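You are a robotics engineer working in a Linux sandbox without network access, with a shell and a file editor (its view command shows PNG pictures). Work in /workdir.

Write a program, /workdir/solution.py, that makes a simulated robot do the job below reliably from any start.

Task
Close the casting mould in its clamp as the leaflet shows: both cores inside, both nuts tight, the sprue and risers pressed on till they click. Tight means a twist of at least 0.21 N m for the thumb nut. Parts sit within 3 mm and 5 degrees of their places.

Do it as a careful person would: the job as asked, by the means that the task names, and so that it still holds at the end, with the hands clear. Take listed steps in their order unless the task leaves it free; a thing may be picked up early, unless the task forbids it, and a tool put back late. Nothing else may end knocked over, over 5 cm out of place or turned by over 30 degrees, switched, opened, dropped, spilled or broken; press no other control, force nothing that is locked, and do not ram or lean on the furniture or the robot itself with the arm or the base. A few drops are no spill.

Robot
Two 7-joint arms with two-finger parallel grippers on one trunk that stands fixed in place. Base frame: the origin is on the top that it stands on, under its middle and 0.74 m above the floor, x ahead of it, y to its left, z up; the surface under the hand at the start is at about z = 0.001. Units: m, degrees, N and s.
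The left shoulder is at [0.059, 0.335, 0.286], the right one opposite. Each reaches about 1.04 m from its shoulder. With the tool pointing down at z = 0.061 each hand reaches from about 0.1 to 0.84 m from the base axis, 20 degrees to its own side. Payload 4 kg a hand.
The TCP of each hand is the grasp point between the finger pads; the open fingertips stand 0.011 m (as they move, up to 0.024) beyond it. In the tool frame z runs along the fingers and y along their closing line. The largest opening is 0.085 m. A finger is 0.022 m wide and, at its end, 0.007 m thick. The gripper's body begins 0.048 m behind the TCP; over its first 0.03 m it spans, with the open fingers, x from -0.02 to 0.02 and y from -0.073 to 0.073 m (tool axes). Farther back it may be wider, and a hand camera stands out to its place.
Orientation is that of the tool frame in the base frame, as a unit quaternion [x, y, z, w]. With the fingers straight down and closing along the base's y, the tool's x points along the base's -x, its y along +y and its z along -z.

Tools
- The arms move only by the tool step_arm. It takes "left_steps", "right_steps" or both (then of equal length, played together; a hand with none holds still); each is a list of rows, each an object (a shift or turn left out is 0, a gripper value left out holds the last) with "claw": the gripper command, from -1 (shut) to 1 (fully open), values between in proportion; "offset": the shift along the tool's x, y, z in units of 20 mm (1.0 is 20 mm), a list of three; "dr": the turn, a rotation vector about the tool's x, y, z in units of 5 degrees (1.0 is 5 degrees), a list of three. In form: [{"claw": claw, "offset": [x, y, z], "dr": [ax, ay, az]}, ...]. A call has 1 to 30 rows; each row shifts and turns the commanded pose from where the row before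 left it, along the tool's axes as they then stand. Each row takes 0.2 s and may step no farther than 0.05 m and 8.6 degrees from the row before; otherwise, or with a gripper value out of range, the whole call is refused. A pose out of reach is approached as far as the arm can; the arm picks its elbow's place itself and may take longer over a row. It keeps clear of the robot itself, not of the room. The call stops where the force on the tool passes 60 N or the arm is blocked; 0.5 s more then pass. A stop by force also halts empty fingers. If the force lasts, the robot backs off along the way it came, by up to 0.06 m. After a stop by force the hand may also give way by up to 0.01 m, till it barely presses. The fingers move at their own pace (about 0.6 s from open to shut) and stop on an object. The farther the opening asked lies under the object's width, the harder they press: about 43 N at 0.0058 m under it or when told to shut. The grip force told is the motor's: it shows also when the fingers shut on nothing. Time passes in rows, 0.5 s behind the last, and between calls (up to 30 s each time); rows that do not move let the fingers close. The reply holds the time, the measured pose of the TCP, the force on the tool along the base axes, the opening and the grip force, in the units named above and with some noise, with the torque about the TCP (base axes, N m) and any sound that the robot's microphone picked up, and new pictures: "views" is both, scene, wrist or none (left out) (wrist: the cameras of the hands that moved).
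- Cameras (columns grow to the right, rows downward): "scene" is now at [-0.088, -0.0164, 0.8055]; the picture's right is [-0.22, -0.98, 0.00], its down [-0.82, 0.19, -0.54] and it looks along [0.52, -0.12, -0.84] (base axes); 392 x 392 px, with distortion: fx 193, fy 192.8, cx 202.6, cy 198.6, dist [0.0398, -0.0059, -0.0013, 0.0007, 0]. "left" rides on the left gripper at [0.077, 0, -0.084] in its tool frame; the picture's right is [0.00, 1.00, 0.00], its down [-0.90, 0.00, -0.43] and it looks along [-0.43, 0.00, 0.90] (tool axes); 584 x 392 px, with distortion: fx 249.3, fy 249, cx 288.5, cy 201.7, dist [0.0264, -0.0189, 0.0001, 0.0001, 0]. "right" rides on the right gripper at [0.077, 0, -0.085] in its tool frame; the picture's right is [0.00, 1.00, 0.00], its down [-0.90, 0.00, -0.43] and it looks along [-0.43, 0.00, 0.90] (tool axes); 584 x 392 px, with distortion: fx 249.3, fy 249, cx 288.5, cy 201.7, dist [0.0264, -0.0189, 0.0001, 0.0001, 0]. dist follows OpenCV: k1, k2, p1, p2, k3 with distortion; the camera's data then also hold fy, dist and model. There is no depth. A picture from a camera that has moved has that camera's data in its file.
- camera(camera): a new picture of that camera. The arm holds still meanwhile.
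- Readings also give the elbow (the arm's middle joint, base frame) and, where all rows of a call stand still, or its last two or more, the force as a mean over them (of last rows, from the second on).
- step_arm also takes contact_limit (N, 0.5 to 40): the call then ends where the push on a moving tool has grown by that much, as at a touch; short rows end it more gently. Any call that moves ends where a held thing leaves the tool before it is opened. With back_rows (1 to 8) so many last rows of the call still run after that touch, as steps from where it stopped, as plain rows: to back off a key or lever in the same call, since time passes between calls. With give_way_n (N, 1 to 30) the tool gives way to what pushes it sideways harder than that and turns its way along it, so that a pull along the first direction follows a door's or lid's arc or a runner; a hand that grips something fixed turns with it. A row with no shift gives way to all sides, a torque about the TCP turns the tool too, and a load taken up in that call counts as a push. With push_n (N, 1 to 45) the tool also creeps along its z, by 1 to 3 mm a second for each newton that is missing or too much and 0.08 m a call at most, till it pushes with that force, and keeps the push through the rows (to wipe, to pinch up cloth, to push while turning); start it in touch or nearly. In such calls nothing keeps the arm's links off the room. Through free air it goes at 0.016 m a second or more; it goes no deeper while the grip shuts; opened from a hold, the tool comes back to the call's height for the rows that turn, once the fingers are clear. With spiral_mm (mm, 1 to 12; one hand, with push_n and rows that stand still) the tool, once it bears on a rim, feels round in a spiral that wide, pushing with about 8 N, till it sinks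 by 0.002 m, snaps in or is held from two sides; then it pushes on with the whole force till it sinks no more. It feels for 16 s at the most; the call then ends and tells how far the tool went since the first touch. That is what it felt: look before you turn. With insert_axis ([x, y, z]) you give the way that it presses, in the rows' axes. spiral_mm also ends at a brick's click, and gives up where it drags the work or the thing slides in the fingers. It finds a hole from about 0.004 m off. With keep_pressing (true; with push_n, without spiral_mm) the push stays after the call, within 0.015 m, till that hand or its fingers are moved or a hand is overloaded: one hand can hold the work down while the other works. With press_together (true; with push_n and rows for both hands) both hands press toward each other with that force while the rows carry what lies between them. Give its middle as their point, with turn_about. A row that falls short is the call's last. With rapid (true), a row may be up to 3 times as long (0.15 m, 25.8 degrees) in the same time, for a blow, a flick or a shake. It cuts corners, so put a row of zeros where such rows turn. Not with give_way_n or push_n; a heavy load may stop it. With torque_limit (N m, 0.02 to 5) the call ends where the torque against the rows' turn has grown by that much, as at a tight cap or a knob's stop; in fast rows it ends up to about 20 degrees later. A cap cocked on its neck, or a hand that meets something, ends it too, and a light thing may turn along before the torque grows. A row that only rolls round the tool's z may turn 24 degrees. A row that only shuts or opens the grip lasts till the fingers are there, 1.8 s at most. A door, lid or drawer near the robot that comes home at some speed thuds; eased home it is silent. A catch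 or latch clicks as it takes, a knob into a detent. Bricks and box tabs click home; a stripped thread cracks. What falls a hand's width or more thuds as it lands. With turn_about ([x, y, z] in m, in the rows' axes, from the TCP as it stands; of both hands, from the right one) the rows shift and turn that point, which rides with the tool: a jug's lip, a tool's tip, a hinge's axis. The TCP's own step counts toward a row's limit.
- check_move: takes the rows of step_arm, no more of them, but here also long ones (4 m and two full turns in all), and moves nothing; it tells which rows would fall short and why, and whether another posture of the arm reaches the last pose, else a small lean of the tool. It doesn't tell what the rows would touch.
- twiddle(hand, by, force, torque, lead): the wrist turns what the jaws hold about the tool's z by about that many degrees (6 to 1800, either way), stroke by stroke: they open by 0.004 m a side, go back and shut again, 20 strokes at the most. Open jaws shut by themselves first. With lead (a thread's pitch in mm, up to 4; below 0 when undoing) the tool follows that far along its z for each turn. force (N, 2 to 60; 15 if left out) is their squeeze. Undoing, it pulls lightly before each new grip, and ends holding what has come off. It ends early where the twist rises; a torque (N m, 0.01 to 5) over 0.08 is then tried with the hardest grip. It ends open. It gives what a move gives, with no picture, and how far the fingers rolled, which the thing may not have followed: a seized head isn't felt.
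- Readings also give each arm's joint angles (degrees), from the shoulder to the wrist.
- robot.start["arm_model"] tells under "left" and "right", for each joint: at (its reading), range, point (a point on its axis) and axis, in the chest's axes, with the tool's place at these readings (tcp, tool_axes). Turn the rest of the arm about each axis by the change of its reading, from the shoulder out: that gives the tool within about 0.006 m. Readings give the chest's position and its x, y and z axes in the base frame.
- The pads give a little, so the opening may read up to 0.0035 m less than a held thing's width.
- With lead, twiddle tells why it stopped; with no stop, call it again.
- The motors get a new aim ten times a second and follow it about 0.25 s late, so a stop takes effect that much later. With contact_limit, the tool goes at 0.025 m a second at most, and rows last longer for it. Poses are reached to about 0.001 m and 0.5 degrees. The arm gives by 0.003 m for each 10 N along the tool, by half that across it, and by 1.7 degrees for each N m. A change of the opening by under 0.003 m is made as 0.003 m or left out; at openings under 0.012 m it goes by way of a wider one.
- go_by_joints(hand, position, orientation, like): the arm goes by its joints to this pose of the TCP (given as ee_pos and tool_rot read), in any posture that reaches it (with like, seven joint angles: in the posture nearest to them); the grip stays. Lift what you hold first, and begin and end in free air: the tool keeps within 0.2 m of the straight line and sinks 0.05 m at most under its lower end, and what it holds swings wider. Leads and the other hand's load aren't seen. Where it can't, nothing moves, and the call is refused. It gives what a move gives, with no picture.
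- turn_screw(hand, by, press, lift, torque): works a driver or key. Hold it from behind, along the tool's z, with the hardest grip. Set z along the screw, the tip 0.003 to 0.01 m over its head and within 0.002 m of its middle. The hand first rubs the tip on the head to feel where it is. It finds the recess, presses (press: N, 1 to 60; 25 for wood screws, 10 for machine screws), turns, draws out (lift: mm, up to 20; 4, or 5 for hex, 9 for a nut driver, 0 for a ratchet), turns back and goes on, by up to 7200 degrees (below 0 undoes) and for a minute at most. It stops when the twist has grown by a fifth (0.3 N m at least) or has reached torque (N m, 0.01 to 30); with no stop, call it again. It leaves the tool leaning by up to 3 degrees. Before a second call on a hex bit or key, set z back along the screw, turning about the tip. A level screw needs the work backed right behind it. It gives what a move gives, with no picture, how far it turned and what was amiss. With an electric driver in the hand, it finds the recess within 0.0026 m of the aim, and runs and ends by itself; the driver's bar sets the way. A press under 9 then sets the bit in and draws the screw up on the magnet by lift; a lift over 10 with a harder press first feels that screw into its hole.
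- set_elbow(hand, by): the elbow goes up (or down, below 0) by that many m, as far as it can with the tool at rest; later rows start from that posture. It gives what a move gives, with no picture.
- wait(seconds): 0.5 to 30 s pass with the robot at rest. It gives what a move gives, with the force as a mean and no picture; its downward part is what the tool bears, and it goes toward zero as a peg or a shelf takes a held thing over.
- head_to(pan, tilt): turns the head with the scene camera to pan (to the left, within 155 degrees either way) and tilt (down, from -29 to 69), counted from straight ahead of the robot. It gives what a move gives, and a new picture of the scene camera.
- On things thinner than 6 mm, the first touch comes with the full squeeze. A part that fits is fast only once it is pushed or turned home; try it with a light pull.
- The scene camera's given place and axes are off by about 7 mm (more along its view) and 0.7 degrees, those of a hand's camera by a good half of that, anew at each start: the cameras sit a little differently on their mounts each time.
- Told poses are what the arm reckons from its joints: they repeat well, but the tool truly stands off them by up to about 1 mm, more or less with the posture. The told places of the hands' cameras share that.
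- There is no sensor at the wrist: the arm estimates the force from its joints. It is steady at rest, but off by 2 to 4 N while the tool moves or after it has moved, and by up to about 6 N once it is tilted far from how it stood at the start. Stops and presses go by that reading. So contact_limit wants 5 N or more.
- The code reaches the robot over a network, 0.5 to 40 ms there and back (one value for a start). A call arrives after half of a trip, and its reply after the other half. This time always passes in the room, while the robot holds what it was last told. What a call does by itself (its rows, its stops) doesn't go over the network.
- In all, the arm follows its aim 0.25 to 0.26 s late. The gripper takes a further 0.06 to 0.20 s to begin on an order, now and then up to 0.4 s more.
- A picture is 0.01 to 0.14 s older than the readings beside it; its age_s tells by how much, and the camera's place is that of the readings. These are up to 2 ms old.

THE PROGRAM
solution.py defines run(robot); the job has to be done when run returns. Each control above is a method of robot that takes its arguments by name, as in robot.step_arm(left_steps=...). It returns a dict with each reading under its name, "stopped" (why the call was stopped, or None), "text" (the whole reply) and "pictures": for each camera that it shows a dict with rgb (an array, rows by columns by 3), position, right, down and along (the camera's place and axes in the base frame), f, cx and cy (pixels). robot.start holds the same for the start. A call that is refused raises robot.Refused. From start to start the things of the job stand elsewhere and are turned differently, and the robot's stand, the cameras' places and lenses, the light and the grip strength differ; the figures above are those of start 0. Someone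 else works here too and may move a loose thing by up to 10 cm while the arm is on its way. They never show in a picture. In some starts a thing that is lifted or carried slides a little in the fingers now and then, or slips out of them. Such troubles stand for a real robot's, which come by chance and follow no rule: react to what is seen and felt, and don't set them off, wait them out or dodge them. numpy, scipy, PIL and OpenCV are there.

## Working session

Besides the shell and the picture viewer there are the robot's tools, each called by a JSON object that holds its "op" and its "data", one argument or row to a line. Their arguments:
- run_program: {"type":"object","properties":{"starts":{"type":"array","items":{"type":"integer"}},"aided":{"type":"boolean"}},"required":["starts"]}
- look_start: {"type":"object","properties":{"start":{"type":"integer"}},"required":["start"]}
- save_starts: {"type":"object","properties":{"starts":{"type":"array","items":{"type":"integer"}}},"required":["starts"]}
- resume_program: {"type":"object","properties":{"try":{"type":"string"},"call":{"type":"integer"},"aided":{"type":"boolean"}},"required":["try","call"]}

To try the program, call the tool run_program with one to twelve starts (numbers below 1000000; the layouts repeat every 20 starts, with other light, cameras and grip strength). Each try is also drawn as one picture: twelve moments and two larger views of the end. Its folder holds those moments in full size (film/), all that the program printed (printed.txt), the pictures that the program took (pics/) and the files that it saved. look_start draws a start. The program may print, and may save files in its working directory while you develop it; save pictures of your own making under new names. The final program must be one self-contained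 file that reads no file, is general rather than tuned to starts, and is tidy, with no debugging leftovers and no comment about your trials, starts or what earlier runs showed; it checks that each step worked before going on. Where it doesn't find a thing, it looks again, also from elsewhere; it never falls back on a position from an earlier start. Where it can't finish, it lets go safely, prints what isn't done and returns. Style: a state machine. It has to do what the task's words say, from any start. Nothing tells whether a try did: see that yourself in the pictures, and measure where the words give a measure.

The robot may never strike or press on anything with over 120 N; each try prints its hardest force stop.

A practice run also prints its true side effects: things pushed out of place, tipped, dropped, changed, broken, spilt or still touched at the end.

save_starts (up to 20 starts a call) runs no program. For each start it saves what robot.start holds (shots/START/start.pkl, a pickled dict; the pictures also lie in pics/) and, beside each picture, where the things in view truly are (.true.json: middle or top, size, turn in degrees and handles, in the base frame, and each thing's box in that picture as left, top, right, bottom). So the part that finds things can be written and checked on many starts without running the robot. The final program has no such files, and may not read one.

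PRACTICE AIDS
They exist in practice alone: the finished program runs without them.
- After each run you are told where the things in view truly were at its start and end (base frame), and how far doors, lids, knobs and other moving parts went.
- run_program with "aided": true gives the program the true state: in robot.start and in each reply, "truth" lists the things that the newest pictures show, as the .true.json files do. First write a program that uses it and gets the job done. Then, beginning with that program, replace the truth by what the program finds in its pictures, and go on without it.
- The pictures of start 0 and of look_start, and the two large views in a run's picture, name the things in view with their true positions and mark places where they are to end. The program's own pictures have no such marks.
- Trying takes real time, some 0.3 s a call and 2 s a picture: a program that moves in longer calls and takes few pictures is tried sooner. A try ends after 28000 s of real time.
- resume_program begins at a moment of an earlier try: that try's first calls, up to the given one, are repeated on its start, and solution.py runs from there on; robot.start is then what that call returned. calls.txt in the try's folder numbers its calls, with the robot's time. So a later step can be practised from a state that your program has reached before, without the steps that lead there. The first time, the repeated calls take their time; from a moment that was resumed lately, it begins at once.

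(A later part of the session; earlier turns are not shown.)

```bash
cd /workdir; cat dev/s10_geom.py dev/s20_parts.py
```

```text
from copy import copy
from dataclasses import dataclass, replace
from functools import lru_cache
from itertools import product

import cv2
import numpy as np
from scipy.spatial.transform import Rotation

MM = 0.001
UP = np.array([0.0, 0.0, 1.0])


# ---------------------------------------------------------------- geometry

def frame(position=(0, 0, 0), yaw=0.0, pitch=0.0, roll=0.0):
    """A rigid transform: a shift, then turns in degrees about z, y and x."""
    out = np.eye(4)
    out[:3, :3] = Rotation.from_euler("ZYX", [yaw, pitch, roll], degrees=True).as_matrix()
    out[:3, 3] = position
    return out


def nudge(x):
    """The transform for a shift (m) and a rotation vector (degrees)."""
    out = np.eye(4)
    out[:3, :3] = cv2.Rodrigues(np.radians(np.asarray(x[3:6], float)))[0]
    out[:3, 3] = x[:3]
    return out


def inv(pose):
    out = np.eye(4)
    out[:3, :3] = pose[:3, :3].T
    out[:3, 3] = -pose[:3, :3].T @ pose[:3, 3]
    return out


def apply(pose, points):
    return np.asarray(points, float) @ pose[:3, :3].T + pose[:3, 3]


def shifted(pose, shift):
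    """The pose moved along the base axes."""
    out = pose.copy()
    out[:3, 3] += shift
    return out


def unit(v):
    return v / np.maximum(np.linalg.norm(v, axis=-1, keepdims=True), 1e-12)


def turn_between(a, b):
    """Rotation vector in degrees, in a's axes, that turns pose a into pose b."""
    return Rotation.from_matrix(a[:3, :3].T @ b[:3, :3]).as_rotvec(degrees=True)


def heading(pose, axis=0):
    return float(np.degrees(np.arctan2(pose[1, axis], pose[0, axis])))


def lean(pose):
    """Angle in degrees between the pose's z and the vertical."""
    return float(np.degrees(np.arccos(np.clip(pose[2, 2], -1, 1))))


def wrap(angle, period=360.0):
    return (angle + period / 2) % period - period / 2


def rectangle(length, width, x=0.0, y=0.0):
    return np.array([[1, 1], [-1, 1], [-1, -1], [1, -1]]) * [length / 2, width / 2] + [x, y]


def circle(diameter, x=0.0, y=0.0, sides=24):
    a = np.arange(sides) * 2 * np.pi / sides
    return np.c_[np.cos(a), np.sin(a)] * diameter / 2 + [x, y]


class Shape:
    """A part as convex solids and sampled edges. It is built in mm and kept in m."""

    def __init__(self, spacing=2.0):
        self.spacing = spacing
        self.samples = np.zeros((0, 13))  # point, tangent, both face normals, outline only
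        self.solids = []
        self.hulls = []                   # the corners of each solid
        self.skin = np.zeros((0, 3))      # points all over the solids

    def _edge(self, a, b, normal_a, normal_b, outline_only=False):
        length = np.linalg.norm(b - a)
        margin = min(0.8 / length, 0.25) if length > 2 * self.spacing else 0.0
        count = max(1, int(length / self.spacing + 0.37))
        along = margin + (1 - 2 * margin) * (np.arange(count) + 0.5) / count
        rest = np.r_[unit(b - a), normal_a, normal_b, outline_only]
        rows = np.c_[(a + along[:, None] * (b - a)) * MM, np.tile(rest, (count, 1))]
        self.samples = np.vstack([self.samples, rows])

    def solid(self, outline, z0, z1, top=None, edges="foot side top"):
        """A prism over the outline, or a frustum if the top outline differs."""
        low = np.c_[outline, np.full(len(outline), z0)]
        high = np.c_[outline if top is None else top, np.full(len(outline), z1)]
        normals = unit(np.cross(np.roll(low, -1, 0) - low, high - low))
        for i, normal in enumerate(normals):
            j = (i + 1) % len(low)
            if "foot" in edges:
                self._edge(low[i], low[j], normal, -UP)
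            if "top" in edges:
                self._edge(high[i], high[j], normal, UP)
            if "side" in edges:
                self._edge(low[i], high[i], normal, normals[i - 1], len(low) > 4)
        offsets = np.r_[(normals * low).sum(1), z1, -z0] * MM
        self.solids.append((np.vstack([normals, UP, -UP]), offsets))
        self.hulls.append(np.vstack([low, high]) * MM)
        step = 2.5 * self.spacing
        for a, b in ((low, high), (low, low * 0 + low.mean(0)), (high, high * 0 + high.mean(0))):
            for ring in np.linspace(a, b, int(np.linalg.norm(b - a, axis=1).max() / step) + 2):
                count = int(np.linalg.norm(ring - np.roll(ring, 1, 0), axis=1).max() / step) + 1
                points = np.linspace(ring, np.roll(ring, 1, 0), count, endpoint=False)
                self.skin = np.vstack([self.skin, points.reshape(-1, 3) * MM])
        return self

    def rim(self, outline, z, facing=1):
        """The edge of an opening or a mark in a level face."""
        points = np.c_[outline, np.full(len(outline), z)]
        for a, b in zip(points, np.roll(points, -1, 0)):
            self._edge(a, b, facing * UP, facing * UP)
        return self

    def narrowed(self, factor):
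        """The shape as it looks when squeezed along its y."""
        shape = copy(self)
        shape.samples = self.samples * np.r_[1, factor, np.ones(11)]
        shape.solids = [(normals / [1, factor, 1], offsets) for normals, offsets in self.solids]
        return shape

    def holds(self, points):
        """Which points lie well within the shape."""
        return np.any([(points @ normals.T < offsets - MM).all(1) for normals, offsets in self.solids], axis=0)

    def hides(self, points, eye, margin=-0.2 * MM):
        """Which points the shape covers when seen from the eye (all in its own frame)."""
        hidden = np.zeros(len(points), bool)
        for normals, offsets in self.solids:
            start = points @ normals.T - offsets - margin
            end = eye @ normals.T - offsets - margin
            cross = start / np.where(np.abs(start - end) < 1e-12, 1e-12, start - end)
            enter = np.where(start > end, cross, 0).max(1).clip(0)
            leave = np.where(start > end, 1, cross).min(1).clip(None, 1)
            hidden |= enter < leave
        return hidden

    def seen_from(self, eye):
        """Indices of the edge samples that show from the eye."""
        points = self.samples[:, :3]
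        sight = unit(eye - points)
        front_a = (self.samples[:, 6:9] * sight).sum(1) > 0
        front_b = (self.samples[:, 9:12] * sight).sum(1) > 0
        shown = np.where(self.samples[:, 12] > 0, front_a != front_b, front_a | front_b)
        index = np.flatnonzero(shown)
        return index[~self.hides(points[index], eye)]


# ---------------------------------------------------------------- the kit (sizes in mm)

TABLE = 0.002
WIDE = 0.085  # the largest opening of the jaws
DOWN = frame(pitch=180)


@dataclass(eq=False)
class Part:
    name: str
    shape: Shape
    colour: str
    height: float
    width: float = 0.0   # between the jaws
    tips: float = 0.0    # height of the fingertips over the part's foot in a grip from above
    period: float = 180  # it looks the same after this turn about its z; 0 if it is round
    pitches: tuple = (0,)  # the ways it may rest: upright, on its side, upside down
    soft: bool = False
    holes: tuple = ()    # where it shows dark spots, in mm

    @property
    def girth(self):
        return max(self.width, 0.6 * self.height)

    @property
    def symmetries(self):
        return [frame(yaw=yaw) for yaw in np.arange(0, 360, self.period or 15)]


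def clamp_part():
    shape = Shape().solid(rectangle(164.3, 72.3), 0, 16, edges="top").rim(rectangle(81, 51), 16)
    for x in (1, -1):
        shape.solid(circle(7.7, 58 * x), 16, 81.3, edges="side top")
        for y in (1, -1):
            shape.rim(circle(8, 73 * x, 27 * y, sides=12), 16.5)
    return Part("clamp", shape, "white", 16 * MM, 72 * MM)


def lower_part():
    shape = Shape().solid(rectangle(80, 50), 0, 24).rim(rectangle(45.8, 33.8), 24)
    for x in (1, -1):
        for y in (1, -1):
            shape.rim(rectangle(10.2, 10.2, 31.5 * x, 15 * y), 24)
    return Part("lower mould half", shape, "pink", 24 * MM, 50 * MM, 9 * MM, 180, (0, 90, 180), soft=True)


def core_part():
    shape = Shape(1.2).solid(rectangle(11, 11), 0, 1, top=rectangle(13, 13), edges="")
    shape.solid(rectangle(13, 13), 1, 22)
    shape.solid(rectangle(13, 13), 22, 23, top=rectangle(11, 11), edges="")
    return Part("core", shape, "white", 23 * MM, 13 * MM, 13.5 * MM, 90, (0, 90))


def upper_part():
    shape = Shape().solid(rectangle(80, 50), 4.5, 28.5).rim(circle(6.6), 28.5)
    for x in (1, -1):
        shape.rim(circle(3.1, 27 * x, sides=8), 28.5).rim(rectangle(14, 14, 12 * x), 4.5, facing=-1)
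        for y in (1, -1):
            shape.solid(rectangle(9, 9, 31.5 * x, 15 * y), 0, 4.5, edges="")
    return Part("upper mould half", shape, "blue", 28.5 * MM, 50 * MM, 11 * MM, 180, (0, 90, 180), soft=True,
                holes=((0, 0, 28.5), (12, 0, 4.5), (-12, 0, 4.5)))


def bar_part():
    shape = Shape().solid(rectangle(144, 40), 0, 10).solid(circle(8.8), 10, 18)
    for x in (1, -1):
        shape.rim(circle(9.5, 58 * x), 10).solid(circle(5.9, 27 * x, sides=12), 10, 16.8)
    return Part("clamp bar", shape, "tan", 10 * MM, 40 * MM, 2.5 * MM, holes=((58, 0, 10), (-58, 0, 10), (0, 0, 18)))


def nut_part():
    knob = circle(29, sides=12) @ frame(yaw=15)[:2, :2]
    shape = Shape(1.5).solid(circle(16), 0, 5, edges="foot side").solid(knob, 5, 16)
    shape.rim(circle(8.1), 16).rim(circle(8.1), 0, facing=-1)
    return Part("thumb nut", shape, "brass", 16 * MM, 28 * MM, 7.5 * MM, 30, (0, 90, 180),
                holes=((0, 0, 16), (0, 0, 0)))


def sprue_part():
    shape = Shape(1.5).solid(circle(20), 0, 10, edges="foot side").solid(circle(29), 10, 40)
    return Part("sprue", shape.rim(circle(23), 40), "yellow", 40 * MM, 29 * MM, 18 * MM, 0, (0, 90, 180))


def riser_part():
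    shape = Shape(1.2).solid(circle(15.8), 0, 9).solid(circle(12.5), 9, 34, edges="side top")
    shape.rim(circle(6.2, sides=12), 34).rim(circle(6.2, sides=12), 0, facing=-1)
    return Part("riser", shape, "red", 34 * MM, 12.5 * MM, 18.5 * MM, 0, (0, 93.8, 180))


CLAMP, LOWER, CORE, UPPER = clamp_part(), lower_part(), core_part(), upper_part()
BAR, NUT, SPRUE, RISER = bar_part(), nut_part(), sprue_part(), riser_part()
PLATE = Shape().solid(rectangle(164.3, 72.3), 0, 16, edges="top")


def fingertip(opening):
    """How far the fingertips stand beyond the TCP."""
    return float(np.sqrt(0.05715 ** 2 - (opening / 2 - 0.0049) ** 2) - 0.0327)


@lru_cache(maxsize=None)
def finger_shape(opening_mm):
    """Both fingers with their links, in the tool frame."""
    shape = Shape(1.5)
    half, tip = opening_mm / 2, fingertip(opening_mm * MM) / MM
    for side in (1, -1):
        shape.solid(rectangle(22, 16, 0, side * (half + 8)), tip - 38, tip,
                    top=rectangle(22, 7.5, 0, side * (half + 3.75)), edges="")
        shape.solid(rectangle(40, 62, 0, side * 41), -70, tip - 36,
                    top=rectangle(38, 29, 0, side * (half + 15.5)), edges="")
    return shape


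def fingers(opening):
    return finger_shape(round(opening / MM))


def hand_shape():
    """The wrist, the gripper's body and the cameras, in the tool frame."""
    shape = Shape(4.0).solid(circle(98, sides=8), -350, -78, edges="")
    shape.solid(rectangle(68, 28, 68), -115, -79, edges="").solid(rectangle(30, 40, -44), -115, -78, edges="")
    return shape.solid(rectangle(52, 96, 60), -170, -133, edges="")


HAND = hand_shape()
```

```bash
cd /workdir; cat dev/s30_view.py
```

```text
# ---------------------------------------------------------------- pictures and edge fitting

class View:
    """A picture from a hand's camera, which rides on the tool at the mount, or else where it is told to."""

    def __init__(self, picture, tool, opening, mount=None, gains=(1, 1, 1)):
        self.rgb = np.asarray(picture["rgb"])
        balanced = np.minimum(self.rgb * np.array(gains), 255 * min(gains))
        self.smooth = cv2.GaussianBlur(balanced.astype(np.float32), (0, 0), 0.7)
        self.focal = np.array([picture["f"], picture.get("fy", picture["f"])])
        self.centre = np.array([picture["cx"], picture["cy"]])
        self.dist = np.array(picture.get("dist", np.zeros(5)), float)
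        if mount is None:
            u, _, v = np.linalg.svd(np.c_[picture["right"], picture["down"], picture["along"]])
            told = frame(picture["position"])
            told[:3, :3] = u @ v
            mount = inv(tool) @ told
        self.tool, self.mount, self.camera = tool, mount, tool @ mount
        self.covers = [(fingers(opening), tool)]

    @property
    def eye(self):
        return self.camera[:3, 3]

    def pixels(self, local):
        """Pixels of points given in the camera's frame."""
        depth = np.maximum(local[..., 2], 1e-3)
        x, y = (local[..., 0] / depth).clip(-2, 2), (local[..., 1] / depth).clip(-2, 2)
        k1, k2, p1, p2, k3 = self.dist
        r2 = x * x + y * y
        radial = 1 + r2 * (k1 + r2 * (k2 + r2 * k3))
        bent = np.stack([x * radial + 2 * p1 * x * y + p2 * (r2 + 2 * x * x),
                         y * radial + p1 * (r2 + 2 * y * y) + 2 * p2 * x * y], -1)
        return bent * self.focal + self.centre

    def project(self, points):
        return self.pixels(apply(inv(self.camera), points))

    def inside(self, pixels, border=6):
        size = np.array(self.rgb.shape[1::-1])
        return ((pixels >= border) & (pixels <= size - 1 - border)).all(-1)

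    def shows(self, points, covers=()):
        """Which points lie in the picture and behind neither the fingers nor the covers."""
        local = apply(inv(self.camera), points)
        shown = self.inside(self.pixels(local)) & (local[:, 2] > 0.02)
        for shape, pose in [*self.covers, *covers]:
            back = inv(pose)
            shown &= ~shape.hides(apply(back, points), apply(back, self.eye), 0.8 * MM)
        return shown

    def colours(self, pixels):
        """The picture sampled at an array of pixels; black outside it."""
        flat = np.resize(pixels.astype(np.float32), (pixels.size // 2000 + 1, 1000, 2))
        found = cv2.remap(self.smooth, flat, None, cv2.INTER_LINEAR).reshape(-1, 3)
        return found[:pixels.size // 2].reshape(*pixels.shape[:-1], 3)

    def edges_near(self, pixels, normals, reach):
        """For each pixel, the offset along its normal of the likeliest edge, and its strength."""
        offsets = np.arange(-reach - 1.5, reach + 1.6, 0.5)
        lines = pixels[:, None] + offsets[:, None] * normals[:, None]
        sideways = (normals[:, ::-1] * [1, -1])[:, None]
        profile = sum(self.colours(lines + k * sideways) for k in (-1, 0, 1)) / 3
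        slope = np.linalg.norm(profile[:, 2:] - profile[:, :-2], axis=2)
        before, here, after = slope[:, :-2], slope[:, 1:-1], slope[:, 2:]
        peaks = np.where((here >= before) & (here > after), here, 0)
        best = np.argmax(np.sqrt(peaks) * np.exp(-0.5 * (offsets[2:-2] / reach) ** 2), axis=1)
        a, b, c = (part[np.arange(len(best)), best] for part in (before, here, after))
        fine = 0.25 * (a - c) / np.minimum(a - 2 * b + c, -1e-6)
        return offsets[2:-2][best] + fine.clip(-0.25, 0.25), peaks[np.arange(len(best)), best]


class Sighting:
    """The edges that one view shows of one shape near an assumed pose."""

    def __init__(self, view, shape, pose, camera, covers, reach):
        local = inv(camera) @ pose
        index = shape.seen_from(inv(local)[:3, 3])
        index = index[view.shows(apply(view.camera @ local, shape.samples[index, :3]), covers)]
        points, tangents = shape.samples[index, :3], shape.samples[index, 3:6]
        pixels = view.pixels(apply(local, points))
        along = view.pixels(apply(local, points + tangents * MM)) - pixels
        self.view, self.index = view, index
        self.normals = unit(along[:, ::-1] * [1, -1])
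        self.found, self.weights = pixels, np.zeros(len(index))
        if len(index):
            offsets, strength = view.edges_near(pixels, self.normals, reach)
            self.found = pixels + offsets[:, None] * self.normals
            self.weights = np.clip((strength - 2) / 10, 0, 1)

    def misses(self, shape, pose, camera):
        pixels = self.view.pixels(apply(inv(camera) @ pose, shape.samples[self.index, :3]))
        return ((pixels - self.found) * self.normals).sum(1)


def fit(model, spread, reaches=(5, 3, 2, 1.5), covers=()):
    """Adjust parameters, from zero, until the model's edges lie on the pictured ones.

    model(x) lists (view, shape, pose, camera); spread is how far each parameter may be off.
    Returns the parameters and the share of the expected edges that were met.
    """
    spread = np.array(spread, float)
    x, support = np.zeros(len(spread)), 0.0
    for reach in reaches:
        sightings = [Sighting(*item, covers, reach) for item in model(x * spread)]
        weights = np.concatenate([s.weights for s in sightings])
        if len(weights) < 8:
            return x * spread, 0.0

        def misses(at):
            return np.concatenate([s.misses(*item[1:]) for s, item in zip(sightings, model(at * spread))])

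        miss = misses(x)
        slopes = np.array([(misses(x + step) - miss) / 1e-3 for step in np.eye(len(x)) * 1e-3]).T
        for scale in np.array([0.8, 0.5, 0.3, 0.3]) * reach:
            trust = weights / (1 + (miss / scale) ** 2) ** 2
            step = -np.linalg.solve(slopes.T * trust @ slopes + np.eye(len(x)), slopes.T @ (trust * miss) + x)
            x, miss = x + step, miss + slopes @ step
        support = float(np.mean(np.minimum(2 * weights, 1) * (np.abs(miss) < 1)))
    return x * spread, support
```

```bash
cd /workdir; cat dev/s35_find.py
```

```text
# ---------------------------------------------------------------- finding things

# Ranges of log(red / green) and log(blue / green), and the least log(brightness) of a lit face.
COLOURS = {
    "green": [((-0.45, -0.14), (-0.33, -0.05), 3.0)],
    "white": [((-0.08, 0.24), (-0.30, 0.12), 5.05)],
    "blue": [((-0.60, -0.06), (0.06, 0.55), 4.8)],
    "pink": [((0.25, 1.30), (-0.08, 0.35), 4.0)],
    "red": [((0.50, 2.50), (-0.60, 0.00), 3.5)],
    "tan": [((0.12, 0.50), (-0.90, -0.25), 4.3)],
    "yellow": [((0.05, 0.70), (-3.00, -0.55), 2.8)],
    "brass": [((0.05, 0.70), (-3.00, -0.50), 3.5), ((-0.05, 0.15), (-1.00, -0.12), 5.25)],
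}
MAT_COLOUR = np.array([78.0, 99.0, 79.0])
CELL = 3 * MM
REACH = 0.12  # how far round the place of a mishap a part is looked for
SURE = 0.45  # the support from which a part counts as being there


def white_balance(view, place):
    """Gains for red, green and blue that give the mat round the place its proper colour."""
    points = grid(-0.1, 0.1, -0.15, 0.15, 8 * MM) + [*place[:2], 0]
    logs = np.log(MAT_COLOUR / view.colours(view.project(points[view.shows(points)])).clip(1))
    casts = logs - logs.mean(1, keepdims=True)
    alike = (np.linalg.norm(casts[:, None] - casts, axis=2) < 0.05) & (np.linalg.norm(casts, axis=1) < 0.3)
    return np.exp(np.median(logs[alike[alike.sum(1).argmax()]], axis=0)) if alike.any() else np.ones(3)


def tint(colours, name, lit=False):
    """How well each colour goes by the name, from 0 to 1; unless lit, it may lie in shade."""
    red, green, blue = np.moveaxis(np.log(colours + 8), -1, 0)
    best = 0
    for reds, blues, brightness in COLOURS[name]:
        dark = (brightness - (0 if lit else 1.1) - (red + green + blue) / 3) / 0.3
        off = [np.maximum(low - ratio, ratio - high) / 0.08
               for ratio, (low, high) in ((red - green, reds), (blue - green, blues))]
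        best = np.maximum(best, (1 - np.maximum(dark, np.maximum(*off))).clip(0, 1))
    return best


@dataclass(eq=False)
class Thing:
    """A part at a pose, and how well the pictures bear that out, from 0 to 1."""
    part: Part
    pose: np.ndarray
    score: float = 0.0     # strict: tells the part from other things
    support: float = 0.0   # lenient about shade: tells whether a known part is still there

    @property
    def middle(self):
        return apply(self.pose, [0, 0, self.part.height / 2])

    @property
    def upright(self):
        return lean(self.pose) < 45

    @property
    def lying(self):
        return 45 <= lean(self.pose) < 135

    @property
    def askew(self):
        """Whether it is far from all its ways to rest."""
        return min(abs(lean(self.pose) - pitch) for pitch in self.part.pitches) > 15 or abs(self.pose[2, 1]) > 0.26

    @property
    def aloft(self):
        return self.altitude > 5 * MM

    @property
    def altitude(self):
        """How far its lowest point is over the table."""
        return float(self.corners[:, 2].min() - TABLE)

    @property
    def corners(self):
        return apply(self.pose, np.vstack(self.part.shape.hulls))


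def bodies(things, but=None):
    return [(thing.part.shape, thing.pose) for thing in things if thing is not but]


def resting(part, pose):
    """The pose moved so that the part rests on z = 0 with its middle over the origin."""
    thing = Thing(part, pose)
    return shifted(pose, -np.r_[thing.middle[:2], thing.corners[:, 2].min()])


def rests(part):
    """The part's ways to rest, each as its poses all the way round."""
    for pitch in part.pitches:
        lying = pitch % 180 != 0
        step = np.degrees(5 * MM / np.linalg.norm(np.ptp(part.shape.skin, axis=0)))
        yaws = np.arange(0, 360 if lying else part.period or 1, step)
        yield np.array([frame(yaw=yaw) @ resting(part, frame(pitch=pitch)) for yaw in yaws])


def outline_match(view, part, poses, reach, count=None, covers=None):
    """For each pose, how much of the outline has the part's colour within and another without."""
    samples = part.shape.samples[(part.shape.samples[:, 6:9] != part.shape.samples[:, 9:12]).any(1)]
    if count:
        samples = samples[::len(samples) // count + 1]
    local = inv(view.camera) @ poses
    turn, shift = local[:, :3, :3], local[:, :3, 3]
    eyes = -np.einsum("nji,nj->ni", turn, shift)
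    front_a, front_b = (eyes @ samples[:, k:k + 3].T > (samples[:, k:k + 3] * samples[:, :3]).sum(1) for k in (6, 9))
    which, index = np.nonzero(front_a != front_b)
    points, tangents, outward = samples[index, :3], samples[index, 3:6], samples[index, 6:9] + samples[index, 9:12]
    across = unit(np.cross(tangents, points - eyes[which]))
    across *= reach * np.sign((across * outward).sum(1, keepdims=True))
    inner, outer = (view.pixels(np.einsum("nij,nj->ni", turn[which], points + side * across) + shift[which])
                    for side in (-1, 1))
    within, without = view.colours(inner), view.colours(outer)
    contrast = np.linalg.norm(np.log((within + 8) / (without + 8)), axis=1) / 0.3
    good = tint(within, part.colour) * contrast.clip(0, 1) * (1 - 0.4 * tint(without, part.colour, lit=True))
    shown = view.inside(outer, 0)
    if covers is not None:
        shown &= view.shows(apply(poses[0], points + across), [*covers, (part.shape, poses[0])])
    counted = np.maximum(np.bincount(which, shown, len(poses)), 0.5 * np.bincount(which, minlength=len(poses)))
    return np.bincount(which, good * shown, len(poses)) / counted.clip(1)


def hole_match(view, part, poses):
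    """For each pose, how much darker than their surroundings the uppermost holes are; nan without any."""
    holes = np.array(part.holes) * MM
    spots = holes[:, None] + np.c_[np.vstack([[0, 0], circle(22 * MM, sides=4)]), np.zeros(5)]
    points = np.einsum("nij,hkj->nhki", poses[:, :3, :3], spots) + poses[:, None, None, :3, 3]
    light = np.log(view.colours(view.project(points)).sum(-1) + 24)
    dark = ((light[..., 1:].min(-1) - light[..., 0]) / 0.3).clip(0, 1)
    uppermost = poses[:, 2, 2, None] * np.sign(holes[:, 2] - part.height / 2) > 0.5
    return (dark * uppermost).sum(1) / np.where(uppermost.any(1), uppermost.sum(1), np.nan)


def likeness(views, part, poses, reach, count=None, covers=None):
    """The outline match together with the part's holes, which show even on a ground of its own colour."""
    outline = np.mean([outline_match(view, part, poses, reach, count, covers) for view in views], axis=0)
    if not part.holes:
        return outline
    holes = np.mean([hole_match(view, part, poses) for view in views], axis=0)
    return np.where(np.isnan(holes), 0.9 * outline, outline + np.where(holes > outline, 0.5, 0.25) * (holes - outline))


def judge(views, thing, support, covers):
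    """Score a fitted thing by its edges and colour, in the views that show enough of it."""
    part, strict, lenient = thing.part, [], []
    points = apply(thing.pose, part.shape.skin[::len(part.shape.skin) // 300 + 1])
    points = thing.middle + 0.85 * (points - thing.middle)
    for view in views:
        shown = view.shows(points, covers)
        if shown.mean() > 0.3:
            share = tint(view.colours(view.project(points[shown])), part.colour).mean()
            strict.append(min(1, share / 0.9) * likeness([view], part, thing.pose[None], 2 * MM, covers=covers)[0])
            lenient.append(min(1, share / 0.3))
    if 2 * len(strict) < len(views):
        return replace(thing, score=0.0, support=0.0)
    plain = part is LOWER and not thing.upright  # a plain face fits the part whichever way up it is
    sunk = max(0, -thing.altitude / MM - 1.5)
    return replace(thing, score=float(support * np.mean(strict) * (1 - 0.2 * plain) - 0.1 * sunk),
                   support=float(support * min(lenient)))


def refine(views, thing, spread, covers=(), reaches=(3, 2, 1.5)):
    """Fit the thing; spread is how far it may be off: sideways, in height (mm), in tilt, in yaw."""
    pivot = frame(thing.middle)
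    rest = inv(pivot) @ thing.pose
    side, height, tilt, yaw = spread
    x, support = fit(lambda x: [(view, thing.part.shape, pivot @ nudge(x) @ rest, view.camera) for view in views],
                     [side * MM, side * MM, height * MM, tilt, tilt, yaw], reaches, covers)
    return judge(views, Thing(thing.part, pivot @ nudge(x) @ rest), support, covers)


def grid(x0, x1, y0, y1, step):
    """Points on the table."""
    x, y = np.meshgrid(np.arange(x0, x1, step), np.arange(y0, y1, step), indexing="ij")
    return np.c_[x.ravel(), y.ravel(), np.full(x.size, TABLE)]


def search(views, part, places, covers=()):
    """The likeliest sightings of the part resting at any of the places."""
    found = []
    for poses in rests(part):
        rest = Thing(part, poses[0])
        ring = np.c_[circle(0.7 * min(part.width, np.ptp(rest.corners[:, 0])), sides=6), np.full(6, 2 * rest.middle[2])]
        ring[:, 2] -= part.width / 4 * rest.lying
        near = places[np.any([tint(view.colours(view.project(places[:, None] + ring)), part.colour, lit=True).mean(1) > 0.4
                              for view in views], axis=0)]
        tried = np.repeat(poses[None], len(near), 0)
        tried[:, :, :3, 3] += near[:, None]
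        tried = tried.reshape(-1, 4, 4)
        for count, keep in ((20, 15000), (100, 2000)):
            if len(tried) > keep:
                batches = np.array_split(tried, len(tried) // 5000 + 1)
                scores = np.concatenate([likeness(views, part, some, 3 * MM, count) for some in batches])
                tried = tried[np.argsort(-scores)[:keep]]
        scores = likeness(views, part, tried, 2.2 * MM) if len(tried) else np.zeros(1)
        for _ in range(5):
            if scores.max() < 0.3:
                break
            best = Thing(part, tried[scores.argmax()])
            thing = refine(views, best, (2, 0.7, 0.3, 5), covers, (4, 2, 1.5))
            if len(poses) > 1 and 0.1 < thing.support < 0.85:
                turned = np.array([shifted(pose, thing.middle - Thing(part, pose).middle) for pose in poses])
                other = Thing(part, turned[likeness(views, part, turned, MM).argmax()])
                thing = max(thing, refine(views, other, (2, 0.7, 0.3, 5), covers), key=lambda each: each.score)
            found.append(thing)
            middles = tried[:, :3, 3] + tried[:, :3, 2] * part.height / 2
            scores[np.linalg.norm(middles - best.middle, axis=1) < 0.8 * part.width] = 0
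    return found


def carve(views, part, corner, size, covers):
    """Which cells of a block have the part's colour in all views that show them, two at least."""
    points = corner + np.moveaxis(np.indices(size), 0, -1) * CELL
    coloured = np.array([tint(view.colours(view.project(points)), part.colour) > 0.5 for view in views])
    filled = coloured.sum(0) >= 2
    shown = np.array([view.shows(points[filled], covers) for view in views])
    filled[filled] = (coloured[:, filled] | ~shown).all(0) & (shown.sum(0) >= 2)
    return filled


def search_anyhow(views, part, place, covers):
    """Sightings of the part near the place, however it is tilted or propped up.

    Random poses within the cells of its colour are bred for how well they fit.
    """
    corner, size = np.r_[place[:2] - REACH, TABLE - CELL], np.array([2 * REACH / CELL, 2 * REACH / CELL, 42], int)
    filled = carve(views, part, corner, size, covers)
    if not filled.any():
        return []
    body = 0.8 * (part.shape.skin[::len(part.shape.skin) // 30 + 1] - UP * part.height / 2)
    chance, count, most_lean = np.random.default_rng(0), 120000, min(max(part.pitches) + 45, 180)
    middles = corner + chance.choice(np.argwhere(filled), count) * CELL
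    turns = Rotation.from_euler("ZYZ", chance.uniform(0, [360, most_lean, 360], (count, 3)), degrees=True)
    for spread in (1, 1, 0.7, 0.7, 0.5, 0.5, 0.35, 0.25, 0.15):
        poses = np.tile(np.eye(4), (len(middles), 1, 1))
        poses[:, :3, :3] = turns.as_matrix()
        poses[:, :3, 3] = middles - poses[:, :3, 2] * part.height / 2
        cells = np.round((body @ poses[:, :3, :3].transpose(0, 2, 1) + middles[:, None] - corner) / CELL)
        fill = filled[tuple(np.moveaxis(cells.astype(int).clip(0, size - 1), -1, 0))].mean(1)
        fill *= poses[:, 2, 2] >= np.cos(np.radians(most_lean))
        hopeful = np.argsort(-fill)[:30000]
        looks = np.concatenate([likeness(views, part, poses[some], (1 + 2 * spread) * MM, 60)
                                for some in np.array_split(hopeful, 10)])
        ranked, broods = hopeful[np.argsort(-0.2 * fill[hopeful] - looks * np.minimum(3 * fill[hopeful], 1))], []
        while len(ranked) and len(broods) < 4:
            akin = np.linalg.norm(middles[ranked] - middles[ranked[0]], axis=1) < 0.7 * part.girth
            broods.append(ranked[akin][:40])
            ranked = ranked[~akin]
        parents = np.repeat(np.concatenate(broods), 40)
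        noise = chance.normal(0, spread, (len(parents), 6)) * (np.arange(len(parents)) % 40 > 0)[:, None]
        middles = middles[parents] + noise[:, :3] * 3 * MM
        turns = Rotation.from_rotvec(noise[:, 3:] * 4 * MM / np.abs(body).max()) * turns[parents]
    flips = [np.eye(4)] + [frame(UP * part.height, pitch=180)] * (180 in part.pitches)
    found = [refine(views, Thing(part, poses[brood[0]] @ flip), (2, 3, 8, 6), covers, (5, 4, 3, 2, 1.5))
             for brood in broods for flip in flips]
    return [replace(thing, pose=squared_up(part, thing.pose)) for thing in found]


def squared_up(part, pose):
    """Of the poses that look alike, the one whose y is most nearly level, as in the part's ways to rest."""
    if part.period < 90:
        return frame(pose[:3, 3], heading(pose, 2), lean(pose))
    return min((pose @ turn for turn in part.symmetries), key=lambda each: each[2, 0])


def distinct(things):
    """The things, best first, without those that take up a better one's room."""
    kept = []
    for thing in sorted(things, key=lambda thing: -thing.score):
        if all(np.linalg.norm((thing.middle - other.middle)[:2]) > (thing.part.girth + other.part.girth) / 2
               for other in kept):
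            kept.append(thing)
    return kept


def fit_held(view, part, held, spread, covers, reaches=(3, 2, 1.5)):
    """Fit a held part's pose in the tool frame; spread is in mm and degrees along the tool's axes."""
    def pose(x):
        return slid(held, part, x)

    spread = np.array(spread) * [MM, MM, MM, 1, 1, 1]
    return pose(fit(lambda x: [(view, part.shape, view.tool @ pose(x), view.camera)], spread, reaches, covers)[0])


def slid(held, part, x):
    """A held pose after a shift and a turn between the pads."""
    pads = frame([0, 0, fingertip(part.width) - 6 * MM])
    return pads @ nudge(x) @ inv(pads) @ held


def follow_slide(view, part, held, down, covers):
    """The pose of a held part that may have slid the way down (in the tool frame) or swung."""
    def merit(pose):
        """Mainly the edges that run across the picture tell of a slide."""
        seen = Sighting(view, part.shape, view.tool @ pose, view.camera, covers, 2)
        met = np.minimum(2 * seen.weights, 1) * (np.abs(seen.misses(part.shape, view.tool @ pose, view.camera)) < 1.2)
        across = seen.normals[:, 1] ** 2 + 0.1
        return met @ across / max(across.sum(), 5)

    slides = np.array([np.r_[down * far * MM, 0, turn, 0] for far in range(-3, 19) for turn in range(-24, 25, 3)])
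    starts = np.array([slid(held, part, x) for x in slides])
    tolls = 4 * np.linalg.norm(slides[:, :3], axis=1) + 0.012 * np.abs(slides[:, 4]) + 0.04 * slides.any(1)
    outlines = 0.4 * outline_match(view, part, view.tool @ starts, 1.5 * MM) - tolls
    tried = np.flatnonzero((slides[:, 4] == 0) | (outlines > np.sort(outlines)[-25]))
    best = max(tried, key=lambda index: outlines[index] + merit(starts[index]))
    if not slides[best].any():
        return fit_held(view, part, held, [0.05, 0.05, 0.5, 0.05, 0.1, 0.05], covers)
    return fit_held(view, part, starts[best], [0.15, 0.1, 0.8, 0.1, 0.3 if slides[best, 4] == 0 else 1.5, 0.1], covers)


def find_mat(view, centre):
    """The edges (near, far, right, left) of the green mat round the centre, in the centre's frame."""
    step = 4 * MM
    points = grid(-0.3, 0.3, -0.4, 0.4, step)
    green = tint(view.colours(view.project(apply(centre, points * [1, 1, 0]))), "green") > 0.6
    patch = cv2.morphologyEx(green.reshape(len(np.unique(points[:, 0])), -1).astype(np.uint8),
                             cv2.MORPH_OPEN, np.ones((3, 3), np.uint8))
    labels = cv2.connectedComponents(patch)[1].ravel()
    around = labels[(np.linalg.norm(points[:, :2], axis=1) < 0.11) & (labels > 0)]
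    if not len(around):
        return None
    inside = points[labels == np.bincount(around).argmax()]
    return np.percentile(inside[:, :2], [0.5, 99.5], axis=0).T.ravel() + np.array([-1, 1, -1, 1]) * step / 2


def fit_mount(views, clamp):
    """From views all round the clamp: the camera's pose on the tool, and the clamp's pose."""
    mount = np.eye(4)

    def moved(x):
        return clamp @ nudge([x[6], x[7], 0, 0, 0, x[8]])

    for shape, reaches in ((PLATE, (32, 24, 18, 12, 8, 5, 3)), (CLAMP.shape, (3, 2, 1.5))):
        x, support = fit(lambda x: [(view, shape, moved(x), view.camera @ mount @ nudge(x)) for view in views],
                         [4 * MM] * 3 + [0.4] * 3 + [5 * MM, 5 * MM, 3], reaches)
        mount, clamp = mount @ nudge(x), moved(x)
    return views[0].mount @ mount, clamp, support


def seen_at(views, thing, covers):
    """The thing as the views show it at or very near its pose."""
    return refine(views, thing, (1.5, 1.5, 1.0, 2), covers, (4, 2, 1.5))


def sits(seen, seated):
    """Whether a sighting agrees with a seated part, well within what the job allows."""
    period = seated.part.period if seated.part.period >= 90 else 1
    return (np.linalg.norm(seen.middle - seated.middle) < 2.3 * MM and lean(seen.pose) < 3.5
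            and abs(wrap(heading(seen.pose) - heading(seated.pose), period)) < 4)
```

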